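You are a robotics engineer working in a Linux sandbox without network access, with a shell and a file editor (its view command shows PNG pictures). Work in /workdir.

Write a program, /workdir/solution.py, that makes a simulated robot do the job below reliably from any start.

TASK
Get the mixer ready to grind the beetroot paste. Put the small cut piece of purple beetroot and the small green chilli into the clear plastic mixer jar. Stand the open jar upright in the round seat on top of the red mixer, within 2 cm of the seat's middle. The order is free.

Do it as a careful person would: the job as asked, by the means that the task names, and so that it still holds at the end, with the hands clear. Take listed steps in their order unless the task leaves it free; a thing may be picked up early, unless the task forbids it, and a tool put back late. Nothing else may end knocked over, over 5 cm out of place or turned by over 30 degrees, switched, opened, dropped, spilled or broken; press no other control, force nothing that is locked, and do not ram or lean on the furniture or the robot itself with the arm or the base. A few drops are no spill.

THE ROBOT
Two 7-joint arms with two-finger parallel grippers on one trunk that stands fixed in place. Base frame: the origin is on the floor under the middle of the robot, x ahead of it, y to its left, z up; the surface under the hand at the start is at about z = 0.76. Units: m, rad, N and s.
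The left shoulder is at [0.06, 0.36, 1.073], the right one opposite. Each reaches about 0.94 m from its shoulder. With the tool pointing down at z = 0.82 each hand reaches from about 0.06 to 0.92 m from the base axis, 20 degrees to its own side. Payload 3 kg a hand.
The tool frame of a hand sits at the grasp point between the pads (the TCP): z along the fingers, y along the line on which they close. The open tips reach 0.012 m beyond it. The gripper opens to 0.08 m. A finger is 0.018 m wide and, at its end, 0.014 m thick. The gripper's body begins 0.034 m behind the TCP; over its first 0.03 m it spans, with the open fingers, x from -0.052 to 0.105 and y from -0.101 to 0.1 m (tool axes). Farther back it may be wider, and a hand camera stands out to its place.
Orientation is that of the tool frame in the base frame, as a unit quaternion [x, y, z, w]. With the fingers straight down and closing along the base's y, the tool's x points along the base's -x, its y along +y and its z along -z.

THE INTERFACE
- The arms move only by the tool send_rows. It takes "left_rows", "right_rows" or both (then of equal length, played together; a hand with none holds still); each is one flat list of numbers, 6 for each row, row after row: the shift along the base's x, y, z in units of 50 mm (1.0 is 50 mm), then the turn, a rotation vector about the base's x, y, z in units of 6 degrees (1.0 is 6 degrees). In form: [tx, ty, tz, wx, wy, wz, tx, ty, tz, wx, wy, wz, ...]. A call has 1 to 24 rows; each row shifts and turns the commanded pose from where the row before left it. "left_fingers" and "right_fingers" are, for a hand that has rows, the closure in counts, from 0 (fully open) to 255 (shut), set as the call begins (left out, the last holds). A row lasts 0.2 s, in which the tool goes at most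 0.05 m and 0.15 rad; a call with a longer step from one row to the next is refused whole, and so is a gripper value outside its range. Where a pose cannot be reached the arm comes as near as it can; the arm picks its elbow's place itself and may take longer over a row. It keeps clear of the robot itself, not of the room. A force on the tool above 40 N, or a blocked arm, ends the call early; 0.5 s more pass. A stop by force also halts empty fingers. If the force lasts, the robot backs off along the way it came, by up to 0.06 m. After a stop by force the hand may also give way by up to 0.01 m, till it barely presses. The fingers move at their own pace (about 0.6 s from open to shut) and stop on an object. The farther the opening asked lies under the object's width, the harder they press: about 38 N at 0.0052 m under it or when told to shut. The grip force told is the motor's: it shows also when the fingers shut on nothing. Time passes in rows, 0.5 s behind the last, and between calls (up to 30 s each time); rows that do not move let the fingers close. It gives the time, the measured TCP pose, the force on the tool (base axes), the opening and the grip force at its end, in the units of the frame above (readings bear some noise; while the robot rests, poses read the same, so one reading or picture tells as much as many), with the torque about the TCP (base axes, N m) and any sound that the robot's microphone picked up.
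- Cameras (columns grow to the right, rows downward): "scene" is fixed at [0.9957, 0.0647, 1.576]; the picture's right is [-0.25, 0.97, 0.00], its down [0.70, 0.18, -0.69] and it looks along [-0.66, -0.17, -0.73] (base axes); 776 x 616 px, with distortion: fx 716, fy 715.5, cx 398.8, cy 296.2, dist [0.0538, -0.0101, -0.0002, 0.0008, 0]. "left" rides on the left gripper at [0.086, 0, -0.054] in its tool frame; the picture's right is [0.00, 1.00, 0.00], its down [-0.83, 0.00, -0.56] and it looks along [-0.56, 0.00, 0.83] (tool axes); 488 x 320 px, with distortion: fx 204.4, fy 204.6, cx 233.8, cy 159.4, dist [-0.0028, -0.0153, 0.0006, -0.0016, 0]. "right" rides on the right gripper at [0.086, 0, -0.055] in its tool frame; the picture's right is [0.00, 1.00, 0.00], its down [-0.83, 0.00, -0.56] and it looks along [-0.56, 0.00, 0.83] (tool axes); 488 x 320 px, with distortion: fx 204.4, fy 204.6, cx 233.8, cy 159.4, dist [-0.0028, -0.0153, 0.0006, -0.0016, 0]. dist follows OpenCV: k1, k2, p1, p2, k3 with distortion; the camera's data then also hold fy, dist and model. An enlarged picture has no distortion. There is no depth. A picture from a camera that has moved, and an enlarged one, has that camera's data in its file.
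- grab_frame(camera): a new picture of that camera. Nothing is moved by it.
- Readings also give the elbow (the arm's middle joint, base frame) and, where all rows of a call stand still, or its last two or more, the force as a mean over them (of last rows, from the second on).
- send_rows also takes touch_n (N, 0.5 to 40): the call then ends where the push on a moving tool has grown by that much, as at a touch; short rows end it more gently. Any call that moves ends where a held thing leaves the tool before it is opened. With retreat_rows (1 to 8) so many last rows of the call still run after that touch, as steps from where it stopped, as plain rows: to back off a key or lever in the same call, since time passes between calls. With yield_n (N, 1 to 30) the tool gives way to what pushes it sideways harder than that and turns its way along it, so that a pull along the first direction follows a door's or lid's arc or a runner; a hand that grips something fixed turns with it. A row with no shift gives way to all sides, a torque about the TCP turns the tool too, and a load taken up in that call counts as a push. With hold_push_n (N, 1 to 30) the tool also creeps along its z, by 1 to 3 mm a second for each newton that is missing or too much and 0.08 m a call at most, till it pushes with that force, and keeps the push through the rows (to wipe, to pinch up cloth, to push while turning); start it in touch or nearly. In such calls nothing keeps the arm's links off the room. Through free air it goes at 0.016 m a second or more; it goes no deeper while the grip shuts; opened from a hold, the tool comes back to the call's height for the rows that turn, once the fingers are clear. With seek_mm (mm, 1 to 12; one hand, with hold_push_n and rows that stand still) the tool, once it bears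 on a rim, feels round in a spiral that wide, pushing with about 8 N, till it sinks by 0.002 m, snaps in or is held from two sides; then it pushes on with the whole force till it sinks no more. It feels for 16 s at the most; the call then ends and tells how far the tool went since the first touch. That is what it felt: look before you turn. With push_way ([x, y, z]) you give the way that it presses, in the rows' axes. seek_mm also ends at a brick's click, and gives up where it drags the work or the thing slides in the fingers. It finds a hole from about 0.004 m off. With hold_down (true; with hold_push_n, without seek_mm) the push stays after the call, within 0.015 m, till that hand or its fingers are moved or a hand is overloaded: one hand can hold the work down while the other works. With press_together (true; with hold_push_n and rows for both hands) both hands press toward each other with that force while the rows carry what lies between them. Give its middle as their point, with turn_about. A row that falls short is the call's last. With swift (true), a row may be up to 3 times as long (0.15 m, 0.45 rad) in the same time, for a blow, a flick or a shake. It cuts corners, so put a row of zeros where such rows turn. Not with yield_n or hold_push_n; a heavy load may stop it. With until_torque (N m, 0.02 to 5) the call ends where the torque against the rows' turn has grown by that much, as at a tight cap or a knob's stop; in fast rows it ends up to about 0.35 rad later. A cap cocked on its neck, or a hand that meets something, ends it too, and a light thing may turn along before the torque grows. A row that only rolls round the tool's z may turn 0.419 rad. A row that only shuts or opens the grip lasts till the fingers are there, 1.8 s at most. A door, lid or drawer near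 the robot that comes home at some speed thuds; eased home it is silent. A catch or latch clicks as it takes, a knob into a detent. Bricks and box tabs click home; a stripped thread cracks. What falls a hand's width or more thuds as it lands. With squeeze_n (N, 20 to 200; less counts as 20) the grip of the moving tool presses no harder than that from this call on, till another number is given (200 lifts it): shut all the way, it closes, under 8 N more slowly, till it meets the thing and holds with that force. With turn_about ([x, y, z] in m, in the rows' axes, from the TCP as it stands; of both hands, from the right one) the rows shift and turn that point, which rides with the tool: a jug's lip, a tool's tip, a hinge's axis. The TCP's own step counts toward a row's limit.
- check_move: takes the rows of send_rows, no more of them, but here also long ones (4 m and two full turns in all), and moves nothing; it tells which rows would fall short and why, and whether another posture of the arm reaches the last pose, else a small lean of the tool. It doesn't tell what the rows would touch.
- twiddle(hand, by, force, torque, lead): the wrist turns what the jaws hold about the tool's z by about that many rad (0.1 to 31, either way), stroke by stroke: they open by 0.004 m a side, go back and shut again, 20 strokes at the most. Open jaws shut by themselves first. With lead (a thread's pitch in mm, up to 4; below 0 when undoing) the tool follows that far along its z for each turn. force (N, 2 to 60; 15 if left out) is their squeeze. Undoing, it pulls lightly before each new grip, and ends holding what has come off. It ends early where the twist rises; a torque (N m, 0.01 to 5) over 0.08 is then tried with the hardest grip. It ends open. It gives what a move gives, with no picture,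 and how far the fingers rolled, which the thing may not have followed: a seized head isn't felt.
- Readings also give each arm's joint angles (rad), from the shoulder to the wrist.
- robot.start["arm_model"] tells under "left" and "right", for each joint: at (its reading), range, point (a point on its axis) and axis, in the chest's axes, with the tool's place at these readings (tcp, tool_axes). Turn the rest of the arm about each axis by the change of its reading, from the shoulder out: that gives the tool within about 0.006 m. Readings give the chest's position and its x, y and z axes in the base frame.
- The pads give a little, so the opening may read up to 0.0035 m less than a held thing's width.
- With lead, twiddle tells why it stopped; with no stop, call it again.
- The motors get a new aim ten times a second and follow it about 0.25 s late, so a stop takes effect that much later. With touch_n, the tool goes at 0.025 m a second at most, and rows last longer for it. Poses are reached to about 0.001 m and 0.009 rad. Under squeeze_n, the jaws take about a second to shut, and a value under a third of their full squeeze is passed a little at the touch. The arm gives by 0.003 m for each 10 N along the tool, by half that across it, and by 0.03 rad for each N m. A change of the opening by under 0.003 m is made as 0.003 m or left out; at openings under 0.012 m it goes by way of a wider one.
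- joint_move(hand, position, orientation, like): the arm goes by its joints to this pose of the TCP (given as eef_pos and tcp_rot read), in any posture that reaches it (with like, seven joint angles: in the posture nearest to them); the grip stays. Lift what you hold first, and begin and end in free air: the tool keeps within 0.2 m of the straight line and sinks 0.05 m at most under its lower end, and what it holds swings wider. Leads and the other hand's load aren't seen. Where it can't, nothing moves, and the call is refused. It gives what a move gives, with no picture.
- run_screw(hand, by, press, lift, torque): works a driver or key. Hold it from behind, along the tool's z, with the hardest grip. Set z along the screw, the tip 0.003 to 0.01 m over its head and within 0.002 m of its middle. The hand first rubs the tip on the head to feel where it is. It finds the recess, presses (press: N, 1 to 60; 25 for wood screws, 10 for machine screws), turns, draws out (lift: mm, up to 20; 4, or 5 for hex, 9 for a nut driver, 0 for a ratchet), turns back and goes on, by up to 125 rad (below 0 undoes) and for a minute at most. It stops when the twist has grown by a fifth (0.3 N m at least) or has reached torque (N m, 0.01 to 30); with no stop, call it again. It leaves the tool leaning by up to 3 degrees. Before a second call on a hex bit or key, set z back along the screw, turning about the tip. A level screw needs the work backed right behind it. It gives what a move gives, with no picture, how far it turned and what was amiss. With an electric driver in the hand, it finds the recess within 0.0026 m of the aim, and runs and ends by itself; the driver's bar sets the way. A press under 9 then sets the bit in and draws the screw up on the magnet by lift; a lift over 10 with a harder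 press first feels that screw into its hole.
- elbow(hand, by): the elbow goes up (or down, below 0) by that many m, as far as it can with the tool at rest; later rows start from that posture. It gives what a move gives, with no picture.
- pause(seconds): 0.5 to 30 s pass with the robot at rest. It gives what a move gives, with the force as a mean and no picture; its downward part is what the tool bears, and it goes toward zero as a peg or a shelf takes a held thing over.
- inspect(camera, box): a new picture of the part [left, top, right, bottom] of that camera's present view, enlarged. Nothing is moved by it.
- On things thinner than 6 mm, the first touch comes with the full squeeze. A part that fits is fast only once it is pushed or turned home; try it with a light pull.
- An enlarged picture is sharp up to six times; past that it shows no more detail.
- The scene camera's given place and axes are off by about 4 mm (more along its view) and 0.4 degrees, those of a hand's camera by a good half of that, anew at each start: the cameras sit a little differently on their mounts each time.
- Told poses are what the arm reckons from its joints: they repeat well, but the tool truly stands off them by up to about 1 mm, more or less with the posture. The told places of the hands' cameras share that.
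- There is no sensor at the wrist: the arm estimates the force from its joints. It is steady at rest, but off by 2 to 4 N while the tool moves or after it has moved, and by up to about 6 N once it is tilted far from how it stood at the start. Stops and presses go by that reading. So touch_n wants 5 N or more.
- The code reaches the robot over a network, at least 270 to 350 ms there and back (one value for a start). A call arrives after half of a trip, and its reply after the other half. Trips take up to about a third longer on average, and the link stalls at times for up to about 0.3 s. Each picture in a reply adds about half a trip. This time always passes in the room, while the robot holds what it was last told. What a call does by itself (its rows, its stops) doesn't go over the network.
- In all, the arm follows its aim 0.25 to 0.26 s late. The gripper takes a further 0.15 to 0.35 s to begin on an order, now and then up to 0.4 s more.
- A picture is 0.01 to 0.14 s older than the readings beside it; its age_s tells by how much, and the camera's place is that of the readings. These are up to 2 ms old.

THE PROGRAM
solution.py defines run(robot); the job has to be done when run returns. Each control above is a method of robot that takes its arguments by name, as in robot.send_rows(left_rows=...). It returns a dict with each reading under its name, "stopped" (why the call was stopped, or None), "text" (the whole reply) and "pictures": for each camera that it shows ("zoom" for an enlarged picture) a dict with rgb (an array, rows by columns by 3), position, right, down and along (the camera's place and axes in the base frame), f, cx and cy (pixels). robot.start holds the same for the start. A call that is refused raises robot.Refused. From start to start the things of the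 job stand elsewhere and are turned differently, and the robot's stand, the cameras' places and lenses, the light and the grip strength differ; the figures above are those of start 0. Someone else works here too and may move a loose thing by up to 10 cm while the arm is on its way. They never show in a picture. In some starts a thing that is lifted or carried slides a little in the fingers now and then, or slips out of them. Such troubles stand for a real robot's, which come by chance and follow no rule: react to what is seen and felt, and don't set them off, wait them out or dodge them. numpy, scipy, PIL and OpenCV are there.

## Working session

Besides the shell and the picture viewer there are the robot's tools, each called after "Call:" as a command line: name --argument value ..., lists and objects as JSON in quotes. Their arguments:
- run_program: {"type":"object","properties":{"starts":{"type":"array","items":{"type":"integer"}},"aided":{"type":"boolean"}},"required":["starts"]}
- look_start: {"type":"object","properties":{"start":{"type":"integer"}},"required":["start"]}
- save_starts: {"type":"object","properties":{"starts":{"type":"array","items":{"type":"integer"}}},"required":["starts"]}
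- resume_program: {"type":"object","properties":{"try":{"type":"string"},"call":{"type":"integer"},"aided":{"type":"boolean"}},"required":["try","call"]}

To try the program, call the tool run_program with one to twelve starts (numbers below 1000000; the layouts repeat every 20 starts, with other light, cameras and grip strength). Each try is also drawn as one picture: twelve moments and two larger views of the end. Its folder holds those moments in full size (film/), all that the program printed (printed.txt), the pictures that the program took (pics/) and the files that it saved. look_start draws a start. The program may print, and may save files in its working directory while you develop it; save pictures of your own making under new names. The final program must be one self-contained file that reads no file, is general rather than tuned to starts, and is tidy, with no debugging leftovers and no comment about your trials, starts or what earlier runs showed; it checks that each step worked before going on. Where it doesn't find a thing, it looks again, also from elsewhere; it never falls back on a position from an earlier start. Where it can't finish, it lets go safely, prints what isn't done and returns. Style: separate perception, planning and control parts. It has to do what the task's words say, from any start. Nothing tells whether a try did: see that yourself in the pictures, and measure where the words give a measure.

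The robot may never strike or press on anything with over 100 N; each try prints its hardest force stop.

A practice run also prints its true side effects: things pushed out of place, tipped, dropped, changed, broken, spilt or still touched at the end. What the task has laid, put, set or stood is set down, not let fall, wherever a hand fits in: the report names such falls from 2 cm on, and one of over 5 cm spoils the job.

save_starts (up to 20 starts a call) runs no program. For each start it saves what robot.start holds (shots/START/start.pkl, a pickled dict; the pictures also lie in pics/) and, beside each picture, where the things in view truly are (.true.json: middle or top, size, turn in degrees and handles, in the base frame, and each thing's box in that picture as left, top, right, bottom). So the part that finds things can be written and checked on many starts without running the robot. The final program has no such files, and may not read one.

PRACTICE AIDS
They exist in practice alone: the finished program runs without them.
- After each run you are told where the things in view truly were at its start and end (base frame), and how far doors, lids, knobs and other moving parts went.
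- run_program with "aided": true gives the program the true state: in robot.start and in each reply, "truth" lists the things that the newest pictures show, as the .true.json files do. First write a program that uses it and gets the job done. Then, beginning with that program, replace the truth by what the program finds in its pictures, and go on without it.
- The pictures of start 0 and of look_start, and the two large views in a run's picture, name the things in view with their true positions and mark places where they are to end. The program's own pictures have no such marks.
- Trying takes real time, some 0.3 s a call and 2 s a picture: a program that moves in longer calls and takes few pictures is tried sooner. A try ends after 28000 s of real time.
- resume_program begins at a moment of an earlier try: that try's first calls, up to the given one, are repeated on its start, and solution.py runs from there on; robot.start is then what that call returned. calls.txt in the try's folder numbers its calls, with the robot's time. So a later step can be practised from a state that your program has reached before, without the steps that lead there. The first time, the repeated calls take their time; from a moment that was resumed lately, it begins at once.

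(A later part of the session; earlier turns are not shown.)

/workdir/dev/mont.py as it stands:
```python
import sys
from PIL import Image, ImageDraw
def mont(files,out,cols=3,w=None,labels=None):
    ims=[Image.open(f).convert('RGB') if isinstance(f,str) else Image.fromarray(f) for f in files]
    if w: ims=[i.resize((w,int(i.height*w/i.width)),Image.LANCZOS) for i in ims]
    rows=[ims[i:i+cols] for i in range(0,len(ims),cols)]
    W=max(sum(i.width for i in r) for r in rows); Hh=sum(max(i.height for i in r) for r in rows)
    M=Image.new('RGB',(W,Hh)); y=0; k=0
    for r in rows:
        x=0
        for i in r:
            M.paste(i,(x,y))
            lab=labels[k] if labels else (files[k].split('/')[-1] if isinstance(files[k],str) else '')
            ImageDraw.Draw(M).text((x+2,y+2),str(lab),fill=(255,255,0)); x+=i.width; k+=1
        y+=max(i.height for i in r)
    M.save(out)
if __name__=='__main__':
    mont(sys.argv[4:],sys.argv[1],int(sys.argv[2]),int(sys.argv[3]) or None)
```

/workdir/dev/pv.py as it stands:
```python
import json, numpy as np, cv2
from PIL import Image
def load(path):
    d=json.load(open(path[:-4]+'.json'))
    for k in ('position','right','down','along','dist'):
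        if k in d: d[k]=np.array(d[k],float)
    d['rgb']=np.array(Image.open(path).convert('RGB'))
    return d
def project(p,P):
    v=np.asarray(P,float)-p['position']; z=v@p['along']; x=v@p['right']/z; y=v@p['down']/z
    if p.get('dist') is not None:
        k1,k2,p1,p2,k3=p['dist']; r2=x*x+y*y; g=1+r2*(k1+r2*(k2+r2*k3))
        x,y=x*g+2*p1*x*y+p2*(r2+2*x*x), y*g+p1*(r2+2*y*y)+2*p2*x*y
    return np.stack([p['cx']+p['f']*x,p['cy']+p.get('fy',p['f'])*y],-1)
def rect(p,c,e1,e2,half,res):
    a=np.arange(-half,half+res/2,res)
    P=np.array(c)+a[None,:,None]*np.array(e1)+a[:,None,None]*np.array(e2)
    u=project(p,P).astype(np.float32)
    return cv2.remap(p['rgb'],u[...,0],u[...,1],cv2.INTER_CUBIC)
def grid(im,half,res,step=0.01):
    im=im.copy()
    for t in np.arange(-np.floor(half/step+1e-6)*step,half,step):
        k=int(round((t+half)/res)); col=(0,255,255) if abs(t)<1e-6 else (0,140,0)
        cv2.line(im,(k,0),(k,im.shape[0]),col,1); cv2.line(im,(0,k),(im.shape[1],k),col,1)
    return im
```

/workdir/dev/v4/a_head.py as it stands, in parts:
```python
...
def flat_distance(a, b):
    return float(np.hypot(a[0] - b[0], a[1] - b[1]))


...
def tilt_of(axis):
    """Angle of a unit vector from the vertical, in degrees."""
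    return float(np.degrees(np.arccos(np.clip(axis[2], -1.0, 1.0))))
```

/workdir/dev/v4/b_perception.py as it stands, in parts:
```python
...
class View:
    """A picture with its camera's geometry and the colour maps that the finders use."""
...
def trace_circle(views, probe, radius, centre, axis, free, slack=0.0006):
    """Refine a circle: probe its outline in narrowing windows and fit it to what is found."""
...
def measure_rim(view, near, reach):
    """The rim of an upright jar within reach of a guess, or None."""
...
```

Call:
run_program --starts '[44,45,46,47,48,49,50,51,52,53,54,55]'

```text
start 44: the program ran to its end; ended at 208 s after 117 calls; force stops 0; side effects: none; picture: runs/024_start44/film.png
truly, at the start (base frame, m): beetroot piece middle [0.63, 0.1, 0.772], turned 90.0 degrees; mixer jar middle [0.381, -0.094, 0.802], turned -35.0 degrees; green chilli middle [0.632, 0.06, 0.768], turned 93.0 degrees; mixer seat top [0.528, -0.258, 0.91], turned -40.0 degrees; mixer safety pin middle [0.513, -0.275, 0.909], slid to -0.0 (shut 0.0, open 0.004); mixer drive coupling middle [0.528, -0.258, 0.907], turned to 0.0 degrees (shut 0.0, open 360.0); banana leaf middle [0.759, 0.353, 0.95], its own corners [[0.821, 0.251, 0.954], [0.802, 0.464, 0.955], [0.698, 0.455, 0.959], [0.716, 0.242, 0.958]], 100% lying open; mini mixer middle [0.528, -0.258, 0.845], turned -40.0 degrees; white plate middle [0.785, 0.353, 0.944], turned 90.0 degrees; steel spoon middle [0.834, 0.278, 0.953], turned 92.0 degrees; mixer knob middle [0.566, -0.214, 0.839], turned to 0.0 degrees (shut 0.0, open 60.0); big burner knob middle [0.61, 0.353, 0.843], turned to 0.0 degrees (shut 0.0, open 160.0); canister lid middle [0.66, -0.2, 0.832], turned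 90.0 degrees; mixer plug middle [0.405, -0.34, 0.794], turned 90.0 degrees; mixer cord middle [0.59, -0.319, 0.773]; steel canister middle [0.66, -0.2, 0.797], turned 90.0 degrees
truly, at the end (base frame, m): beetroot piece middle [0.529, -0.256, 0.938], turned -1.0 degrees; mixer jar middle [0.529, -0.258, 0.953], turned -35.0 degrees; green chilli middle [0.535, -0.283, 0.927], turned 9.0 degrees; mixer seat top [0.528, -0.258, 0.91], turned -40.0 degrees; mixer rotor middle [0.529, -0.258, 0.927], turned to 0.0 degrees (shut 0.0, open 360.0); batter tub middle [0.45, 0.4, 0.813], turned 90.0 degrees; mixer plug middle [0.405, -0.34, 0.794], turned 90.0 degrees; big burner knob middle [0.61, 0.353, 0.843], turned to 0.0 degrees (shut 0.0, open 160.0); mini mixer middle [0.528, -0.258, 0.845], turned -40.0 degrees; mixer knob middle [0.566, -0.214, 0.839], turned to 0.0 degrees (shut 0.0, open 60.0); banana leaf middle [0.759, 0.353, 0.95], its own corners [[0.821, 0.251, 0.954], [0.802, 0.464, 0.955], [0.698, 0.455, 0.959], [0.716, 0.242, 0.958]], 100% lying open; mixer cord middle [0.59, -0.319, 0.773]; white plate middle [0.785, 0.353, 0.944], turned 90.0 degrees; mixer jar lid middle [0.45, 0.2, 0.781], turned 90.0 degrees; canister lid middle [0.66, -0.2, 0.832], turned 90.0 degrees
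truly, parts that move: mixer safety pin slides from 0 (shut) to 4 (open) mm: -0 at the start, -0 to 2.4 on the way, 2.4 at the end; mixer drive coupling turns from 0 (shut) to 360 (open) degrees: 0 at the start, 0 to 0 on the way, -0 at the end; mixer knob turns from 0 (shut) to 60 (open) degrees: 0 at the start, 0 to 0 on the way, 0 at the end; big burner knob turns from 0 (shut) to 160 (open) degrees: 0 at the start, 0 to 0 on the way, 0 at the end; mixer rotor turns from 0 (shut) to 360 (open) degrees: 0 at the start, 0 to 0 on the way, 0 at the end
the beetroot piece is in the jar
the green chilli is in the jar
the jar stands in the mixer's seat
Done: the jar stands in the mixer's seat with the beetroot and the chilli in it

start 45: the program ran to its end; ended at 200 s after 115 calls; force stops 0; side effects: none; picture: runs/024_start45/film.png
truly, at the start (base frame, m): beetroot piece middle [0.63, 0.15, 0.772], turned 90.0 degrees; mixer jar middle [0.445, 0.118, 0.802], turned -108.0 degrees; green chilli middle [0.632, 0.111, 0.768], turned 93.0 degrees; mixer seat top [0.566, -0.275, 0.91], turned -173.0 degrees; mixer safety pin middle [0.563, -0.252, 0.909], slid to -0.0 (shut 0.0, open 0.004); mixer drive coupling middle [0.566, -0.275, 0.907], turned to 0.0 degrees (shut 0.0, open 360.0); mixer jar lid middle [0.45, 0.25, 0.781], turned 90.0 degrees; big burner knob middle [0.61, 0.403, 0.843], turned to 0.0 degrees (shut 0.0, open 160.0); mini mixer middle [0.566, -0.275, 0.845], turned -173.0 degrees; mixer knob middle [0.573, -0.332, 0.839], turned to 0.0 degrees (shut 0.0, open 60.0); batter tub middle [0.45, 0.45, 0.813], turned 90.0 degrees; banana leaf middle [0.759, 0.403, 0.95], its own corners [[0.82, 0.301, 0.954], [0.802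, 0.514, 0.955], [0.698, 0.505, 0.959], [0.716, 0.292, 0.958]], 100% lying open; canister lid middle [0.66, -0.15, 0.832], turned 90.0 degrees; mixer rotor middle [0.445, 0.118, 0.776], turned to 0.0 degrees (shut 0.0, open 360.0); mixer cord middle [0.501, -0.322, 0.809]; white plate middle [0.785, 0.403, 0.944], turned 90.0 degrees
truly, at the end (base frame, m): beetroot piece middle [0.568, -0.274, 0.938], turned -5.0 degrees; mixer jar middle [0.567, -0.275, 0.953], turned -108.0 degrees; green chilli middle [0.578, -0.299, 0.927], turned 21.0 degrees; mixer seat top [0.566, -0.275, 0.91], turned -173.0 degrees; mixer rotor middle [0.567, -0.275, 0.927], turned to -0.1 degrees (shut 0.0, open 360.0); batter tub middle [0.45, 0.45, 0.813], turned 90.0 degrees; mixer knob middle [0.573, -0.332, 0.839], turned to 0.0 degrees (shut 0.0, open 60.0); big burner knob middle [0.61, 0.403, 0.843], turned to 0.0 degrees (shut 0.0, open 160.0); mixer cord middle [0.501, -0.322, 0.809]; mixer plug middle [0.405, -0.29, 0.794], turned 90.0 degrees; mini mixer middle [0.566, -0.275, 0.845], turned -173.0 degrees; banana leaf middle [0.759, 0.403, 0.95], its own corners [[0.82, 0.301, 0.954], [0.802, 0.514, 0.955], [0.698, 0.505, 0.959], [0.716, 0.292, 0.958]], 100% lying open; mixer jar lid middle [0.45, 0.25, 0.781], turned 90.0 degrees; white plate middle [0.785, 0.403, 0.944], turned 90.0 degrees
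truly, parts that move: mixer safety pin slides from 0 (shut) to 4 (open) mm: -0 at the start, -0 to 2.4 on the way, 2.4 at the end; mixer drive coupling turns from 0 (shut) to 360 (open) degrees: 0 at the start, 0 to 0 on the way, 0 at the end; big burner knob turns from 0 (shut) to 160 (open) degrees: 0 at the start, 0 to 0 on the way, 0 at the end; mixer knob turns from 0 (shut) to 60 (open) degrees: 0 at the start, 0 to 0 on the way, 0 at the end; mixer rotor turns from 0 (shut) to 360 (open) degrees: 0 at the start, -0.1 to 0 on the way, -0.1 at the end
the beetroot piece is in the jar
the green chilli is in the jar
the jar stands in the mixer's seat
Done: the jar stands in the mixer's seat with the beetroot and the chilli in it

start 46: the program ran to its end; ended at 216 s after 116 calls; force stops 0; side effects: none; picture: runs/024_start46/film.png
truly, at the start (base frame, m): beetroot piece middle [0.58, 0.15, 0.772], turned 90.0 degrees; mixer jar middle [0.301, -0.009, 0.802], turned 177.0 degrees; green chilli middle [0.582, 0.11, 0.768], turned 93.0 degrees; mixer seat top [0.553, -0.298, 0.91], turned 76.0 degrees; mixer drive coupling middle [0.553, -0.298, 0.907], turned to 0.0 degrees (shut 0.0, open 360.0); mixer safety pin middle [0.575, -0.303, 0.909], slid to -0.0 (shut 0.0, open 0.004); banana leaf middle [0.709, 0.403, 0.95], its own corners [[0.771, 0.301, 0.954], [0.752, 0.514, 0.955], [0.648, 0.505, 0.959], [0.666, 0.292, 0.958]], 100% lying open; steel spoon middle [0.784, 0.328, 0.953], turned 92.0 degrees; white plate middle [0.735, 0.403, 0.944], turned 90.0 degrees; mixer knob middle [0.497, -0.284, 0.839], turned to 0.0 degrees (shut 0.0, open 60.0); mini mixer middle [0.553, -0.298, 0.845], turned 76.0 degrees; big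 burner knob middle [0.56, 0.403, 0.843], turned to 0.0 degrees (shut 0.0, open 160.0); canister lid middle [0.61, -0.15, 0.832], turned 90.0 degrees; mixer plug middle [0.355, -0.29, 0.794], turned 90.0 degrees; mixer cord middle [0.428, -0.225, 0.771]; steel canister middle [0.61, -0.15, 0.797], turned 90.0 degrees
truly, at the end (base frame, m): beetroot piece middle [0.556, -0.298, 0.938], turned 0.0 degrees; mixer jar middle [0.554, -0.298, 0.953], turned 177.0 degrees; green chilli middle [0.557, -0.301, 0.948], turned -1.0 degrees; mixer seat top [0.553, -0.298, 0.91], turned 76.0 degrees; mixer rotor middle [0.554, -0.298, 0.927], turned to 0.0 degrees (shut 0.0, open 360.0); big burner knob middle [0.56, 0.403, 0.843], turned to 0.0 degrees (shut 0.0, open 160.0); mixer knob middle [0.497, -0.284, 0.839], turned to 0.0 degrees (shut 0.0, open 60.0); batter tub middle [0.4, 0.45, 0.813], turned 90.0 degrees; banana leaf middle [0.709, 0.403, 0.95], its own corners [[0.771, 0.301, 0.954], [0.752, 0.514, 0.955], [0.648, 0.505, 0.959], [0.666, 0.292, 0.958]], 100% lying open; mini mixer middle [0.553, -0.298, 0.845], turned 76.0 degrees; mixer plug middle [0.355, -0.29, 0.794], turned 90.0 degrees; white plate middle [0.735, 0.403, 0.944], turned 90.0 degrees; mixer jar lid middle [0.4, 0.25, 0.781], turned 90.0 degrees; steel spoon middle [0.784, 0.328, 0.953], turned 92.0 degrees; mixer cord middle [0.428, -0.225, 0.771]; canister lid middle [0.61, -0.15, 0.832], turned 90.0 degrees
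truly, parts that move: mixer drive coupling turns from 0 (shut) to 360 (open) degrees: 0 at the start, 0 to 0 on the way, 0 at the end; mixer safety pin slides from 0 (shut) to 4 (open) mm: -0 at the start, -0 to 2.4 on the way, 2.4 at the end; mixer knob turns from 0 (shut) to 60 (open) degrees: 0 at the start, 0 to 0 on the way, 0 at the end; big burner knob turns from 0 (shut) to 160 (open) degrees: 0 at the start, 0 to 0 on the way, 0 at the end; mixer rotor turns from 0 (shut) to 360 (open) degrees: 0 at the start, 0 to 0 on the way, 0 at the end
the beetroot piece is in the jar
the green chilli is in the jar
the jar stands in the mixer's seat
Done: the jar stands in the mixer's seat with the beetroot and the chilli in it

start 47: the program ran to its end; ended at 210 s after 120 calls; force stops 0; side effects: none; picture: runs/024_start47/film.png
truly, at the start (base frame, m): beetroot piece middle [0.63, 0.15, 0.772], turned 90.0 degrees; mixer jar middle [0.443, 0.094, 0.802], turned -46.0 degrees; green chilli middle [0.632, 0.111, 0.768], turned 93.0 degrees; mixer seat top [0.724, -0.294, 0.91], turned 40.0 degrees; canister lid middle [0.66, -0.15, 0.832], turned 90.0 degrees; mixer drive coupling middle [0.724, -0.294, 0.907], turned to 0.0 degrees (shut 0.0, open 360.0); mixer knob middle [0.687, -0.25, 0.839], turned to 0.0 degrees (shut 0.0, open 60.0); mixer safety pin middle [0.739, -0.311, 0.909], slid to -0.0 (shut 0.0, open 0.004); steel canister middle [0.66, -0.15, 0.797], turned 90.0 degrees; mixer cord middle [0.559, -0.219, 0.769]; banana leaf middle [0.759, 0.403, 0.95], its own corners [[0.82, 0.301, 0.954], [0.802, 0.514, 0.955], [0.698, 0.505, 0.959], [0.716, 0.292, 0.958]], 100% lying open; mini mixer middle [0.724, -0.294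, 0.845], turned 40.0 degrees; mixer plug middle [0.405, -0.29, 0.794], turned 90.0 degrees; white plate middle [0.785, 0.403, 0.944], turned 90.0 degrees; steel spoon middle [0.834, 0.329, 0.953], turned 92.0 degrees; idli dish middle [0.645, -0.025, 0.778], turned 90.0 degrees
truly, at the end (base frame, m): beetroot piece middle [0.73, -0.289, 0.936], turned -5.0 degrees; mixer jar middle [0.724, -0.294, 0.953], turned -46.0 degrees; green chilli middle [0.725, -0.314, 0.927], turned -23.0 degrees; mixer seat top [0.724, -0.294, 0.91], turned 40.0 degrees; batter tub middle [0.45, 0.45, 0.813], turned 90.0 degrees; big burner knob middle [0.61, 0.403, 0.843], turned to 0.0 degrees (shut 0.0, open 160.0); mixer plug middle [0.405, -0.29, 0.794], turned 90.0 degrees; banana leaf middle [0.759, 0.403, 0.95], its own corners [[0.82, 0.301, 0.954], [0.802, 0.514, 0.955], [0.698, 0.505, 0.959], [0.716, 0.292, 0.958]], 100% lying open; mixer rotor middle [0.724, -0.294, 0.927], turned to 0.1 degrees (shut 0.0, open 360.0); mixer jar lid middle [0.45, 0.25, 0.781], turned 90.0 degrees; white plate middle [0.785, 0.403, 0.944], turned 90.0 degrees; mixer knob middle [0.687, -0.25, 0.839], turned to 0.0 degrees (shut 0.0, open 60.0); mixer cord middle [0.559, -0.219, 0.769]; mini mixer middle [0.724, -0.294, 0.845], turned 40.0 degrees
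truly, parts that move: mixer drive coupling turns from 0 (shut) to 360 (open) degrees: 0 at the start, 0 to 0 on the way, 0 at the end; mixer knob turns from 0 (shut) to 60 (open) degrees: 0 at the start, 0 to 0 on the way, 0 at the end; mixer safety pin slides from 0 (shut) to 4 (open) mm: -0 at the start, -0 to 2.4 on the way, 2.4 at the end; big burner knob turns from 0 (shut) to 160 (open) degrees: 0 at the start, 0 to 0 on the way, 0 at the end; mixer rotor turns from 0 (shut) to 360 (open) degrees: 0 at the start, 0 to 0.1 on the way, 0.1 at the end
the beetroot piece is in the jar
the green chilli is in the jar
the jar stands in the mixer's seat
Done: the jar stands in the mixer's seat with the beetroot and the chilli in it

start 48: the program ran to its end; ended at 205 s after 115 calls; force stops 0; side effects: none; picture: runs/024_start48/film.png
truly, at the start (base frame, m): beetroot piece middle [0.68, 0.1, 0.772], turned 90.0 degrees; mixer jar middle [0.423, 0.013, 0.802], turned 140.0 degrees; green chilli middle [0.682, 0.06, 0.768], turned 93.0 degrees; mixer seat top [0.748, -0.334, 0.91], turned 79.0 degrees; mixer drive coupling middle [0.748, -0.334, 0.907], turned to 0.0 degrees (shut 0.0, open 360.0); mixer safety pin middle [0.771, -0.339, 0.909], slid to -0.0 (shut 0.0, open 0.004); mixer knob middle [0.691, -0.323, 0.839], turned to 0.0 degrees (shut 0.0, open 60.0); mixer jar lid middle [0.5, 0.2, 0.781], turned 90.0 degrees; canister lid middle [0.71, -0.2, 0.832], turned 90.0 degrees; big burner knob middle [0.66, 0.353, 0.843], turned to 0.0 degrees (shut 0.0, open 160.0); mini mixer middle [0.748, -0.334, 0.845], turned 79.0 degrees; batter tub middle [0.5, 0.4, 0.813], turned 90.0 degrees; banana leaf middle [0.809, 0.353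, 0.95], its own corners [[0.871, 0.251, 0.954], [0.852, 0.464, 0.955], [0.748, 0.455, 0.959], [0.766, 0.242, 0.958]], 100% lying open; steel canister middle [0.71, -0.2, 0.797], turned 90.0 degrees; mixer cord middle [0.582, -0.279, 0.769]; mixer rotor middle [0.423, 0.013, 0.776], turned to 0.0 degrees (shut 0.0, open 360.0)
truly, at the end (base frame, m): beetroot piece middle [0.755, -0.327, 0.936], turned -7.0 degrees; mixer jar middle [0.749, -0.333, 0.953], turned 140.0 degrees; green chilli middle [0.755, -0.353, 0.927], turned -9.0 degrees; mixer seat top [0.748, -0.334, 0.91], turned 79.0 degrees; batter tub middle [0.5, 0.4, 0.813], turned 90.0 degrees; mixer plug middle [0.455, -0.34, 0.794], turned 90.0 degrees; big burner knob middle [0.66, 0.353, 0.843], turned to 0.0 degrees (shut 0.0, open 160.0); mixer rotor middle [0.749, -0.333, 0.927], turned to -0.0 degrees (shut 0.0, open 360.0); mixer knob middle [0.691, -0.323, 0.839], turned to 0.0 degrees (shut 0.0, open 60.0); mixer jar lid middle [0.5, 0.2, 0.781], turned 90.0 degrees; mixer cord middle [0.582, -0.279, 0.769]; banana leaf middle [0.809, 0.353, 0.95], its own corners [[0.871, 0.251, 0.954], [0.852, 0.464, 0.955], [0.748, 0.455, 0.959], [0.766, 0.242, 0.958]], 100% lying open
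truly, parts that move: mixer drive coupling turns from 0 (shut) to 360 (open) degrees: 0 at the start, 0 to 0 on the way, 0 at the end; mixer safety pin slides from 0 (shut) to 4 (open) mm: -0 at the start, -0 to 2.4 on the way, 2.4 at the end; mixer knob turns from 0 (shut) to 60 (open) degrees: 0 at the start, 0 to 0 on the way, 0 at the end; big burner knob turns from 0 (shut) to 160 (open) degrees: 0 at the start, 0 to 0 on the way, 0 at the end; mixer rotor turns from 0 (shut) to 360 (open) degrees: 0 at the start, 0 to 0 on the way, -0 at the end
the beetroot piece is in the jar
the green chilli is in the jar
the jar stands in the mixer's seat
Done: the jar stands in the mixer's seat with the beetroot and the chilli in it

start 49: the program ran to its end; ended at 199 s after 116 calls; force stops 0; side effects: none; picture: runs/024_start49/film.png
truly, at the start (base frame, m): beetroot piece middle [0.58, 0.1, 0.772], turned 90.0 degrees; mixer jar middle [0.355, -0.032, 0.802], turned 7.0 degrees; green chilli middle [0.582, 0.06, 0.768], turned 93.0 degrees; mixer seat top [0.551, -0.323, 0.91], turned -103.0 degrees; mixer drive coupling middle [0.551, -0.323, 0.907], turned to 0.0 degrees (shut 0.0, open 360.0); mixer safety pin middle [0.529, -0.318, 0.909], slid to -0.0 (shut 0.0, open 0.004); mixer knob middle [0.607, -0.336, 0.839], turned to 0.0 degrees (shut 0.0, open 60.0); mini mixer middle [0.551, -0.323, 0.845], turned -103.0 degrees; canister lid middle [0.61, -0.2, 0.832], turned 90.0 degrees; banana leaf middle [0.709, 0.353, 0.95], its own corners [[0.77, 0.251, 0.954], [0.752, 0.464, 0.955], [0.648, 0.455, 0.959], [0.666, 0.242, 0.958]], 100% lying open; steel spoon middle [0.784, 0.279, 0.953], turned 92.0 degrees; white plate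 middle [0.735, 0.353, 0.944], turned 90.0 degrees; steel canister middle [0.61, -0.2, 0.797], turned 90.0 degrees; mixer cord middle [0.535, -0.418, 0.787]; big burner knob middle [0.56, 0.353, 0.843], turned to 0.0 degrees (shut 0.0, open 160.0); mixer plug middle [0.355, -0.34, 0.794], turned 90.0 degrees
truly, at the end (base frame, m): beetroot piece middle [0.554, -0.323, 0.938], turned -1.0 degrees; mixer jar middle [0.552, -0.323, 0.953], turned 7.0 degrees; green chilli middle [0.555, -0.326, 0.948], turned -2.0 degrees; mixer seat top [0.551, -0.323, 0.91], turned -103.0 degrees; mixer rotor middle [0.552, -0.323, 0.927], turned to -0.0 degrees (shut 0.0, open 360.0); big burner knob middle [0.56, 0.353, 0.843], turned to 0.0 degrees (shut 0.0, open 160.0); batter tub middle [0.4, 0.4, 0.813], turned 90.0 degrees; mini mixer middle [0.551, -0.323, 0.845], turned -103.0 degrees; banana leaf middle [0.709, 0.353, 0.95], its own corners [[0.77, 0.251, 0.954], [0.752, 0.464, 0.955], [0.648, 0.455, 0.959], [0.666, 0.242, 0.958]], 100% lying open; mixer plug middle [0.355, -0.34, 0.794], turned 90.0 degrees; mixer cord middle [0.535, -0.418, 0.787]; white plate middle [0.735, 0.353, 0.944], turned 90.0 degrees; mixer jar lid middle [0.4, 0.2, 0.781], turned 90.0 degrees; canister lid middle [0.61, -0.2, 0.832], turned 90.0 degrees; steel spoon middle [0.784, 0.279, 0.953], turned 92.0 degrees
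truly, parts that move: mixer drive coupling turns from 0 (shut) to 360 (open) degrees: 0 at the start, 0 to 0 on the way, 0 at the end; mixer safety pin slides from 0 (shut) to 4 (open) mm: -0 at the start, -0 to 2.4 on the way, 2.4 at the end; mixer knob turns from 0 (shut) to 60 (open) degrees: 0 at the start, 0 to 0 on the way, 0 at the end; big burner knob turns from 0 (shut) to 160 (open) degrees: 0 at the start, 0 to 0 on the way, 0 at the end; mixer rotor turns from 0 (shut) to 360 (open) degrees: 0 at the start, 0 to 0 on the way, -0 at the end
the beetroot piece is in the jar
the green chilli is in the jar
the jar stands in the mixer's seat
Done: the jar stands in the mixer's seat with the beetroot and the chilli in it

start 50: the program ran to its end; ended at 206 s after 117 calls; force stops 0; side effects: none; picture: runs/024_start50/film.png
truly, at the start (base frame, m): beetroot piece middle [0.68, 0.15, 0.772], turned 90.0 degrees; mixer jar middle [0.503, 0.106, 0.802], turned -172.0 degrees; green chilli middle [0.682, 0.11, 0.768], turned 93.0 degrees; mixer seat top [0.71, -0.285, 0.91], turned -101.0 degrees; mixer safety pin middle [0.688, -0.281, 0.909], slid to -0.0 (shut 0.0, open 0.004); mixer drive coupling middle [0.71, -0.285, 0.907], turned to 0.0 degrees (shut 0.0, open 360.0); banana leaf middle [0.809, 0.403, 0.95], its own corners [[0.871, 0.301, 0.954], [0.852, 0.514, 0.955], [0.748, 0.505, 0.959], [0.766, 0.292, 0.958]], 100% lying open; white plate middle [0.835, 0.403, 0.944], turned 90.0 degrees; canister lid middle [0.71, -0.15, 0.832], turned 90.0 degrees; steel spoon middle [0.884, 0.328, 0.953], turned 92.0 degrees; big burner knob middle [0.66, 0.403, 0.843], turned to 0.0 degrees (shut 0.0, open 160.0); mini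 mixer middle [0.71, -0.285, 0.845], turned -101.0 degrees; mixer plug middle [0.455, -0.29, 0.794], turned 90.0 degrees; mixer knob middle [0.767, -0.296, 0.839], turned to 0.0 degrees (shut 0.0, open 60.0); steel canister middle [0.71, -0.15, 0.797], turned 90.0 degrees; mixer jar lid middle [0.5, 0.25, 0.781], turned 90.0 degrees
truly, at the end (base frame, m): beetroot piece middle [0.712, -0.303, 0.931], turned 0.0 degrees; mixer jar middle [0.712, -0.284, 0.953], turned -172.0 degrees; green chilli middle [0.714, -0.312, 0.928], turned 10.0 degrees; mixer seat top [0.71, -0.285, 0.91], turned -101.0 degrees; batter tub middle [0.5, 0.45, 0.813], turned 90.0 degrees; mixer plug middle [0.455, -0.29, 0.794], turned 90.0 degrees; big burner knob middle [0.66, 0.403, 0.843], turned to 0.0 degrees (shut 0.0, open 160.0); mixer rotor middle [0.712, -0.284, 0.927], turned to -0.0 degrees (shut 0.0, open 360.0); mixer jar lid middle [0.5, 0.25, 0.781], turned 90.0 degrees; banana leaf middle [0.809, 0.403, 0.95], its own corners [[0.871, 0.301, 0.954], [0.852, 0.514, 0.955], [0.748, 0.505, 0.959], [0.766, 0.292, 0.958]], 100% lying open; mini mixer middle [0.71, -0.285, 0.845], turned -101.0 degrees
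truly, parts that move: mixer safety pin slides from 0 (shut) to 4 (open) mm: -0 at the start, -0 to 2.4 on the way, 2.4 at the end; mixer drive coupling turns from 0 (shut) to 360 (open) degrees: 0 at the start, 0 to 0 on the way, -0 at the end; big burner knob turns from 0 (shut) to 160 (open) degrees: 0 at the start, 0 to 0 on the way, 0 at the end; mixer knob turns from 0 (shut) to 60 (open) degrees: 0 at the start, 0 to 0 on the way, 0 at the end; mixer rotor turns from 0 (shut) to 360 (open) degrees: 0 at the start, 0 to 0 on the way, -0 at the end
the beetroot piece is in the jar
the green chilli is in the jar
the jar stands in the mixer's seat
Done: the jar stands in the mixer's seat with the beetroot and the chilli in it

start 51: the program ran to its end; ended at 209 s after 118 calls; force stops 0; side effects: none; picture: runs/024_start51/film.png
truly, at the start (base frame, m): beetroot piece middle [0.63, 0.15, 0.772], turned 90.0 degrees; mixer jar middle [0.406, -0.035, 0.802], turned -39.0 degrees; green chilli middle [0.632, 0.11, 0.768], turned 93.0 degrees; mixer seat top [0.678, -0.303, 0.91], turned -170.0 degrees; mixer drive coupling middle [0.678, -0.303, 0.907], turned to 0.0 degrees (shut 0.0, open 360.0); mini mixer middle [0.678, -0.303, 0.845], turned -170.0 degrees; canister lid middle [0.66, -0.15, 0.832], turned 90.0 degrees; mixer knob middle [0.688, -0.36, 0.839], turned to 0.0 degrees (shut 0.0, open 60.0); mixer cord middle [0.572, -0.335, 0.772]; mixer plug middle [0.405, -0.29, 0.794], turned 90.0 degrees; steel canister middle [0.66, -0.15, 0.797], turned 90.0 degrees; banana leaf middle [0.759, 0.403, 0.95], its own corners [[0.821, 0.301, 0.954], [0.802, 0.514, 0.955], [0.698, 0.505, 0.959], [0.716, 0.292, 0.958]],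 100% lying open; steel spoon middle [0.834, 0.328, 0.953], turned 92.0 degrees; white plate middle [0.785, 0.403, 0.944], turned 90.0 degrees; big burner knob middle [0.61, 0.403, 0.843], turned to 0.0 degrees (shut 0.0, open 160.0); idli dish middle [0.645, -0.025, 0.778], turned 90.0 degrees
truly, at the end (base frame, m): beetroot piece middle [0.675, -0.311, 0.936], turned -10.0 degrees; mixer jar middle [0.679, -0.304, 0.953], turned -39.0 degrees; green chilli middle [0.683, -0.33, 0.927], turned 7.0 degrees; mixer seat top [0.678, -0.303, 0.91], turned -170.0 degrees; batter tub middle [0.45, 0.45, 0.813], turned 90.0 degrees; big burner knob middle [0.61, 0.403, 0.843], turned to 0.0 degrees (shut 0.0, open 160.0); mixer rotor middle [0.679, -0.304, 0.927], turned to 0.1 degrees (shut 0.0, open 360.0); mixer plug middle [0.405, -0.29, 0.794], turned 90.0 degrees; banana leaf middle [0.759, 0.403, 0.95], its own corners [[0.821, 0.301, 0.954], [0.802, 0.514, 0.955], [0.698, 0.505, 0.959], [0.716, 0.292, 0.958]], 100% lying open; mixer jar lid middle [0.45, 0.25, 0.781], turned 90.0 degrees; mixer knob middle [0.688, -0.36, 0.839], turned to 0.0 degrees (shut 0.0, open 60.0); mixer cord middle [0.572, -0.335, 0.772]; mini mixer middle [0.678, -0.303, 0.845], turned -170.0 degrees; white plate middle [0.785, 0.403, 0.944], turned 90.0 degrees
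truly, parts that move: mixer drive coupling turns from 0 (shut) to 360 (open) degrees: 0 at the start, 0 to 0 on the way, 0 at the end; mixer knob turns from 0 (shut) to 60 (open) degrees: 0 at the start, 0 to 0 on the way, 0 at the end; big burner knob turns from 0 (shut) to 160 (open) degrees: 0 at the start, 0 to 0 on the way, 0 at the end; mixer rotor turns from 0 (shut) to 360 (open) degrees: 0 at the start, 0 to 0.1 on the way, 0.1 at the end; mixer safety pin slides from 0 (shut) to 4 (open) mm: -0 at the start, -0 to -0 on the way, -0 at the end
the beetroot piece is in the jar
the green chilli is in the jar
the jar stands in the mixer's seat
Done: the jar stands in the mixer's seat with the beetroot and the chilli in it

start 52: the program ran to its end; ended at 209 s after 118 calls; force stops 0; side effects: none; picture: runs/024_start52/film.png
truly, at the start (base frame, m): beetroot piece middle [0.58, 0.15, 0.772], turned 90.0 degrees; mixer jar middle [0.405, -0.084, 0.802], turned 169.0 degrees; green chilli middle [0.582, 0.11, 0.768], turned 93.0 degrees; mixer seat top [0.703, -0.287, 0.91], turned 64.0 degrees; mixer drive coupling middle [0.703, -0.287, 0.907], turned to 0.0 degrees (shut 0.0, open 360.0); mixer safety pin middle [0.724, -0.297, 0.909], slid to -0.0 (shut 0.0, open 0.004); mixer knob middle [0.651, -0.262, 0.839], turned to 0.0 degrees (shut 0.0, open 60.0); canister lid middle [0.61, -0.15, 0.832], turned 90.0 degrees; mini mixer middle [0.703, -0.287, 0.845], turned 64.0 degrees; banana leaf middle [0.709, 0.403, 0.95], its own corners [[0.771, 0.301, 0.954], [0.752, 0.514, 0.955], [0.648, 0.505, 0.959], [0.666, 0.292, 0.958]], 100% lying open; steel canister middle [0.61, -0.15, 0.797], turned 90.0 degrees; steel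 spoon middle [0.784, 0.328, 0.953], turned 92.0 degrees; white plate middle [0.735, 0.403, 0.944], turned 90.0 degrees; mixer cord middle [0.515, -0.23, 0.769]; big burner knob middle [0.56, 0.403, 0.843], turned to 0.0 degrees (shut 0.0, open 160.0); mixer jar lid middle [0.4, 0.25, 0.781], turned 90.0 degrees
truly, at the end (base frame, m): beetroot piece middle [0.706, -0.288, 0.938], turned 1.0 degrees; mixer jar middle [0.703, -0.287, 0.953], turned 169.0 degrees; green chilli middle [0.706, -0.289, 0.948], turned -2.0 degrees; mixer seat top [0.703, -0.287, 0.91], turned 64.0 degrees; big burner knob middle [0.56, 0.403, 0.843], turned to 0.0 degrees (shut 0.0, open 160.0); batter tub middle [0.4, 0.45, 0.813], turned 90.0 degrees; banana leaf middle [0.709, 0.403, 0.95], its own corners [[0.771, 0.301, 0.954], [0.752, 0.514, 0.955], [0.648, 0.505, 0.959], [0.666, 0.292, 0.958]], 100% lying open; mixer plug middle [0.355, -0.29, 0.794], turned 90.0 degrees; white plate middle [0.735, 0.403, 0.944], turned 90.0 degrees; mixer rotor middle [0.703, -0.287, 0.927], turned to 0.0 degrees (shut 0.0, open 360.0); mixer jar lid middle [0.4, 0.25, 0.781], turned 90.0 degrees; mixer knob middle [0.651, -0.262, 0.839], turned to 0.0 degrees (shut 0.0, open 60.0); steel spoon middle [0.784, 0.328, 0.953], turned 92.0 degrees; mixer cord middle [0.515, -0.23, 0.769]; mini mixer middle [0.703, -0.287, 0.845], turned 64.0 degrees; beetroot idli middle [0.764, 0.574, 0.91]
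truly, parts that move: mixer drive coupling turns from 0 (shut) to 360 (open) degrees: 0 at the start, 0 to 0 on the way, 0 at the end; mixer safety pin slides from 0 (shut) to 4 (open) mm: -0 at the start, -0 to 2.4 on the way, 2.4 at the end; mixer knob turns from 0 (shut) to 60 (open) degrees: 0 at the start, 0 to 0 on the way, 0 at the end; big burner knob turns from 0 (shut) to 160 (open) degrees: 0 at the start, 0 to 0 on the way, 0 at the end; mixer rotor turns from 0 (shut) to 360 (open) degrees: 0 at the start, 0 to 0 on the way, 0 at the end
the beetroot piece is in the jar
the green chilli is in the jar
the jar stands in the mixer's seat
Done: the jar stands in the mixer's seat with the beetroot and the chilli in it

start 53: the program ran to its end; ended at 216 s after 122 calls; force stops 0; side effects: none; picture: runs/024_start53/film.png
truly, at the start (base frame, m): beetroot piece middle [0.58, 0.15, 0.772], turned 90.0 degrees; mixer jar middle [0.336, 0.022, 0.802], turned -106.0 degrees; green chilli middle [0.582, 0.11, 0.768], turned 93.0 degrees; mixer seat top [0.753, -0.317, 0.912], turned -73.0 degrees; banana leaf middle [0.709, 0.403, 0.95], its own corners [[0.77, 0.301, 0.954], [0.752, 0.514, 0.955], [0.648, 0.505, 0.959], [0.666, 0.292, 0.958]], 100% lying open; white plate middle [0.735, 0.403, 0.944], turned 90.0 degrees; steel spoon middle [0.784, 0.329, 0.953], turned 92.0 degrees; big burner knob middle [0.56, 0.403, 0.843], turned to 0.0 degrees (shut 0.0, open 160.0); canister lid middle [0.61, -0.15, 0.832], turned 90.0 degrees; mixer safety pin middle [0.731, -0.324, 0.91], slid to -0.0 (shut 0.0, open 0.004); mixer drive coupling middle [0.753, -0.317, 0.908], turned to 0.0 degrees (shut 0.0, open 360.0); beetroot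 idli middle [0.824, 0.532, 0.91]; beetroot idli middle [0.764, 0.574, 0.91]; mixer plug middle [0.355, -0.29, 0.794], turned 90.0 degrees; steel canister middle [0.61, -0.15, 0.797], turned 90.0 degrees; mixer cord middle [0.604, -0.276, 0.773]
truly, at the end (base frame, m): beetroot piece middle [0.746, -0.317, 0.939], turned -12.0 degrees; mixer jar middle [0.755, -0.322, 0.956], turned -106.0 degrees; green chilli middle [0.764, -0.346, 0.927], turned 20.0 degrees; mixer seat top [0.754, -0.321, 0.913], turned -72.0 degrees; big burner knob middle [0.56, 0.403, 0.843], turned to 0.0 degrees (shut 0.0, open 160.0); batter tub middle [0.4, 0.45, 0.813], turned 90.0 degrees; banana leaf middle [0.709, 0.403, 0.95], its own corners [[0.77, 0.301, 0.954], [0.752, 0.514, 0.955], [0.648, 0.505, 0.959], [0.666, 0.292, 0.958]], 100% lying open; mixer plug middle [0.355, -0.29, 0.794], turned 90.0 degrees; white plate middle [0.735, 0.403, 0.944], turned 90.0 degrees; mixer jar lid middle [0.4, 0.25, 0.781], turned 90.0 degrees; mixer rotor middle [0.754, -0.32, 0.929], turned to 0.0 degrees (shut 0.0, open 360.0); steel spoon middle [0.784, 0.329, 0.953], turned 92.0 degrees; mixer cord middle [0.604, -0.274, 0.774]; canister lid middle [0.61, -0.15, 0.832], turned 90.0 degrees
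truly, parts that move: big burner knob turns from 0 (shut) to 160 (open) degrees: 0 at the start, 0 to 0 on the way, 0 at the end; mixer safety pin slides from 0 (shut) to 4 (open) mm: -0 at the start, -0 to 2.4 on the way, 2.4 at the end; mixer drive coupling turns from 0 (shut) to 360 (open) degrees: 0 at the start, 0 to 0 on the way, 0 at the end; mixer rotor turns from 0 (shut) to 360 (open) degrees: 0 at the start, 0 to 0 on the way, 0 at the end; mixer knob turns from 0 (shut) to 60 (open) degrees: 0 at the start, 0 to 0 on the way, 0 at the end
the beetroot piece is in the jar
the green chilli is in the jar
the jar stands in the mixer's seat
Done: the jar stands in the mixer's seat with the beetroot and the chilli in it

start 54: the program ran to its end; ended at 412 s after 206 calls; force stops 0; side effects: none; picture: runs/024_start54/film.png
truly, at the start (base frame, m): beetroot piece middle [0.68, 0.15, 0.772], turned 90.0 degrees; mixer jar middle [0.488, -0.024, 0.802], turned -163.0 degrees; green chilli middle [0.682, 0.111, 0.768], turned 93.0 degrees; mixer seat top [0.769, -0.296, 0.91], turned 155.0 degrees; mixer drive coupling middle [0.769, -0.296, 0.907], turned to 0.0 degrees (shut 0.0, open 360.0); mixer safety pin middle [0.779, -0.275, 0.909], slid to -0.0 (shut 0.0, open 0.004); mixer knob middle [0.745, -0.348, 0.839], turned to 0.0 degrees (shut 0.0, open 60.0); banana leaf middle [0.809, 0.403, 0.95], its own corners [[0.87, 0.302, 0.954], [0.852, 0.514, 0.955], [0.748, 0.505, 0.959], [0.766, 0.292, 0.958]], 100% lying open; mini mixer middle [0.769, -0.296, 0.845], turned 155.0 degrees; white plate middle [0.835, 0.403, 0.944], turned 90.0 degrees; steel spoon middle [0.884, 0.329, 0.953], turned 92.0 degrees; canister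 lid middle [0.71, -0.15, 0.832], turned 90.0 degrees; big burner knob middle [0.66, 0.403, 0.843], turned to 0.0 degrees (shut 0.0, open 160.0); mixer cord middle [0.631, -0.312, 0.769]; mixer plug middle [0.455, -0.29, 0.794], turned 90.0 degrees; steel canister middle [0.71, -0.15, 0.797], turned 90.0 degrees
truly, at the end (base frame, m): beetroot piece middle [0.781, -0.297, 0.935], turned -167.0 degrees; mixer jar middle [0.77, -0.295, 0.953], turned 69.0 degrees; green chilli middle [0.797, -0.282, 0.927], turned 113.0 degrees; mixer seat top [0.769, -0.296, 0.91], turned 155.0 degrees; batter tub middle [0.5, 0.45, 0.813], turned 90.0 degrees; mixer plug middle [0.455, -0.29, 0.794], turned 90.0 degrees; big burner knob middle [0.66, 0.403, 0.843], turned to 0.0 degrees (shut 0.0, open 160.0); mixer jar lid middle [0.5, 0.25, 0.781], turned 90.0 degrees; mixer rotor middle [0.77, -0.295, 0.927], turned to -14.4 degrees (shut 0.0, open 360.0); banana leaf middle [0.809, 0.403, 0.95], its own corners [[0.87, 0.302, 0.954], [0.852, 0.514, 0.955], [0.748, 0.505, 0.959], [0.766, 0.292, 0.958]], 100% lying open; mixer cord middle [0.631, -0.312, 0.769]; mixer knob middle [0.745, -0.348, 0.839], turned to 0.0 degrees (shut 0.0, open 60.0)
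truly, parts that move: mixer drive coupling turns from 0 (shut) to 360 (open) degrees: 0 at the start, 0 to 0 on the way, 0 at the end; mixer safety pin slides from 0 (shut) to 4 (open) mm: -0 at the start, -0 to 2.4 on the way, 2.4 at the end; mixer knob turns from 0 (shut) to 60 (open) degrees: 0 at the start, 0 to 0 on the way, 0 at the end; big burner knob turns from 0 (shut) to 160 (open) degrees: 0 at the start, 0 to 0 on the way, 0 at the end; mixer rotor turns from 0 (shut) to 360 (open) degrees: 0 at the start, -14.6 to 0 on the way, -14.4 at the end
the beetroot piece is in the jar
the green chilli is in the jar
mixer jar: it slipped out of the fingers
mixer jar: it is 90 degrees off upright; standing it up
the jar stands in the mixer's seat
Done: the jar stands in the mixer's seat with the beetroot and the chilli in it

start 55: the program ran to its end; ended at 219 s after 116 calls; force stops 0; side effects: none; picture: runs/024_start55/film.png
truly, at the start (base frame, m): beetroot piece middle [0.58, 0.1, 0.772], turned 90.0 degrees; mixer jar middle [0.336, -0.044, 0.802], turned -79.0 degrees; green chilli middle [0.582, 0.06, 0.768], turned 93.0 degrees; mixer seat top [0.703, -0.334, 0.91], turned 53.0 degrees; mixer drive coupling middle [0.703, -0.334, 0.907], turned to 0.0 degrees (shut 0.0, open 360.0); banana leaf middle [0.709, 0.353, 0.95], its own corners [[0.77, 0.251, 0.954], [0.752, 0.464, 0.955], [0.648, 0.455, 0.959], [0.666, 0.242, 0.958]], 100% lying open; mixer safety pin middle [0.722, -0.347, 0.909], slid to -0.0 (shut 0.0, open 0.004); white plate middle [0.735, 0.353, 0.944], turned 90.0 degrees; big burner knob middle [0.56, 0.353, 0.843], turned to 0.0 degrees (shut 0.0, open 160.0); steel spoon middle [0.784, 0.279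, 0.953], turned 92.0 degrees; mixer knob middle [0.657, -0.299, 0.839], turned to 0.0 degrees (shut 0.0, open 60.0); canister lid middle [0.61, -0.2, 0.832], turned 90.0 degrees; mini mixer middle [0.703, -0.334, 0.845], turned 53.0 degrees; mixer jar lid middle [0.4, 0.2, 0.781], turned 90.0 degrees; steel canister middle [0.61, -0.2, 0.797], turned 90.0 degrees; mixer cord middle [0.518, -0.274, 0.769]
truly, at the end (base frame, m): beetroot piece middle [0.695, -0.333, 0.936], turned 0.0 degrees; mixer jar middle [0.704, -0.333, 0.953], turned -80.0 degrees; green chilli middle [0.689, -0.349, 0.928], turned -10.0 degrees; mixer seat top [0.703, -0.334, 0.91], turned 53.0 degrees; big burner knob middle [0.56, 0.353, 0.843], turned to 0.0 degrees (shut 0.0, open 160.0); batter tub middle [0.4, 0.4, 0.813], turned 90.0 degrees; banana leaf middle [0.709, 0.353, 0.95], its own corners [[0.77, 0.251, 0.954], [0.752, 0.464, 0.955], [0.648, 0.455, 0.959], [0.666, 0.242, 0.958]], 100% lying open; mixer plug middle [0.355, -0.34, 0.794], turned 90.0 degrees; mixer rotor middle [0.704, -0.333, 0.927], turned to 0.1 degrees (shut 0.0, open 360.0); white plate middle [0.735, 0.353, 0.944], turned 90.0 degrees; mixer knob middle [0.657, -0.299, 0.839], turned to 0.0 degrees (shut 0.0, open 60.0); mixer cord middle [0.518, -0.274, 0.769]; canister lid middle [0.61, -0.2, 0.832], turned 90.0 degrees; mixer jar lid middle [0.4, 0.2, 0.781], turned 90.0 degrees; mini mixer middle [0.703, -0.334, 0.845], turned 53.0 degrees; steel spoon middle [0.784, 0.279, 0.953], turned 92.0 degrees
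truly, parts that move: mixer drive coupling turns from 0 (shut) to 360 (open) degrees: 0 at the start, 0 to 0 on the way, 0 at the end; mixer safety pin slides from 0 (shut) to 4 (open) mm: -0 at the start, -0 to 2.4 on the way, 2.4 at the end; big burner knob turns from 0 (shut) to 160 (open) degrees: 0 at the start, 0 to 0 on the way, 0 at the end; mixer knob turns from 0 (shut) to 60 (open) degrees: 0 at the start, 0 to 0 on the way, 0 at the end; mixer rotor turns from 0 (shut) to 360 (open) degrees: 0 at the start, 0 to 0.1 on the way, 0.1 at the end
the beetroot piece is in the jar
the green chilli is in the jar
the jar stands in the mixer's seat
Done: the jar stands in the mixer's seat with the beetroot and the chilli in it
```

View /workdir/runs/024_start54/film.png

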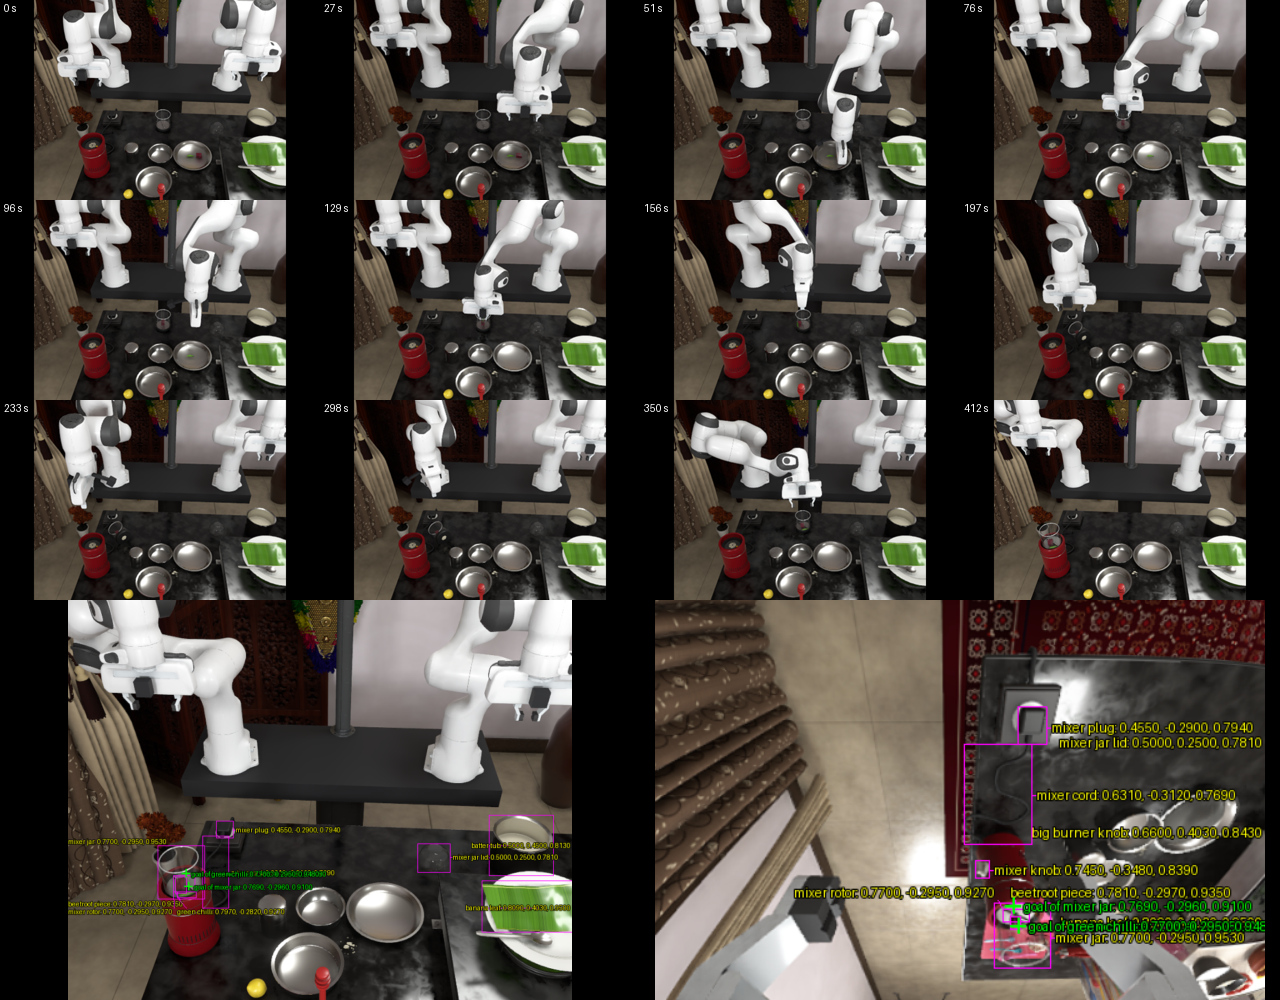

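```bash
cd /workdir && tail -12 runs/024_start51/calls.txt | cut -c1-200; ls runs/024_start51/film; python3 - <<'EOF'
import sys,glob; sys.path[:0]=['.','dev']
import numpy as np, solution as S
from pv import load, rect
from mont import mont
ims=[];lab=[]
for run,seat in (('024_start51',(0.678,-0.303)),('024_start50',(0.71,-0.285))):
    ps=sorted(glob.glob(f'runs/{run}/pics/*_right.png'))
    over=[p for p in ps if abs(load(p)['position'][2]-1.095)<0.004 and S.flat_distance(load(p)['position']+(0.086,0,0),seat)<0.03]
    ims.append(rect(load(over[0]),(*seat,0.91),(0,1,0),(1,0,0),0.07,0.0005)); lab.append(run+' empty')
    p=load(ps[-1]); ims.append(rect(p,(*seat,0.93),(0,1,0),(1,0,0),0.07,0.0005)); lab.append(run+' end')
    r=S.measure_rim(S.View(p),np.array([*seat,0.9935]),0.04); print(run,r.centre.round(4),S.tilt_of(S.trace_circle([S.View(p)],S.probe_rim,S.RIM_RADIUS,r.centre,S.UP,free=5).axis))
mont(ims,'out/fp.png',4,None,labels=lab)
EOF
```

```text
107 190.5 s send_rows
108 190.8 s grab_frame
109 194.5 s send_rows
110 197.5 s send_rows
111 199.2 s send_rows
112 201.6 s send_rows
113 202.9 s send_rows
114 203.9 s send_rows
115 204.3 s grab_frame
116 205.6 s send_rows
117 205.9 s grab_frame
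118 209.0 s send_rows
00_0s.png
01_15s.png
02_33s.png
03_50s.png
04_69s.png
05_81s.png
06_102s.png
07_119s.png
08_145s.png
09_161s.png
10_190s.png
11_209s.png
024_start51 [ 0.6739 -0.3041  0.9973] 0.16893286290989162
024_start50 [ 0.7122 -0.2822  0.9939] 0.3458476249502864
```

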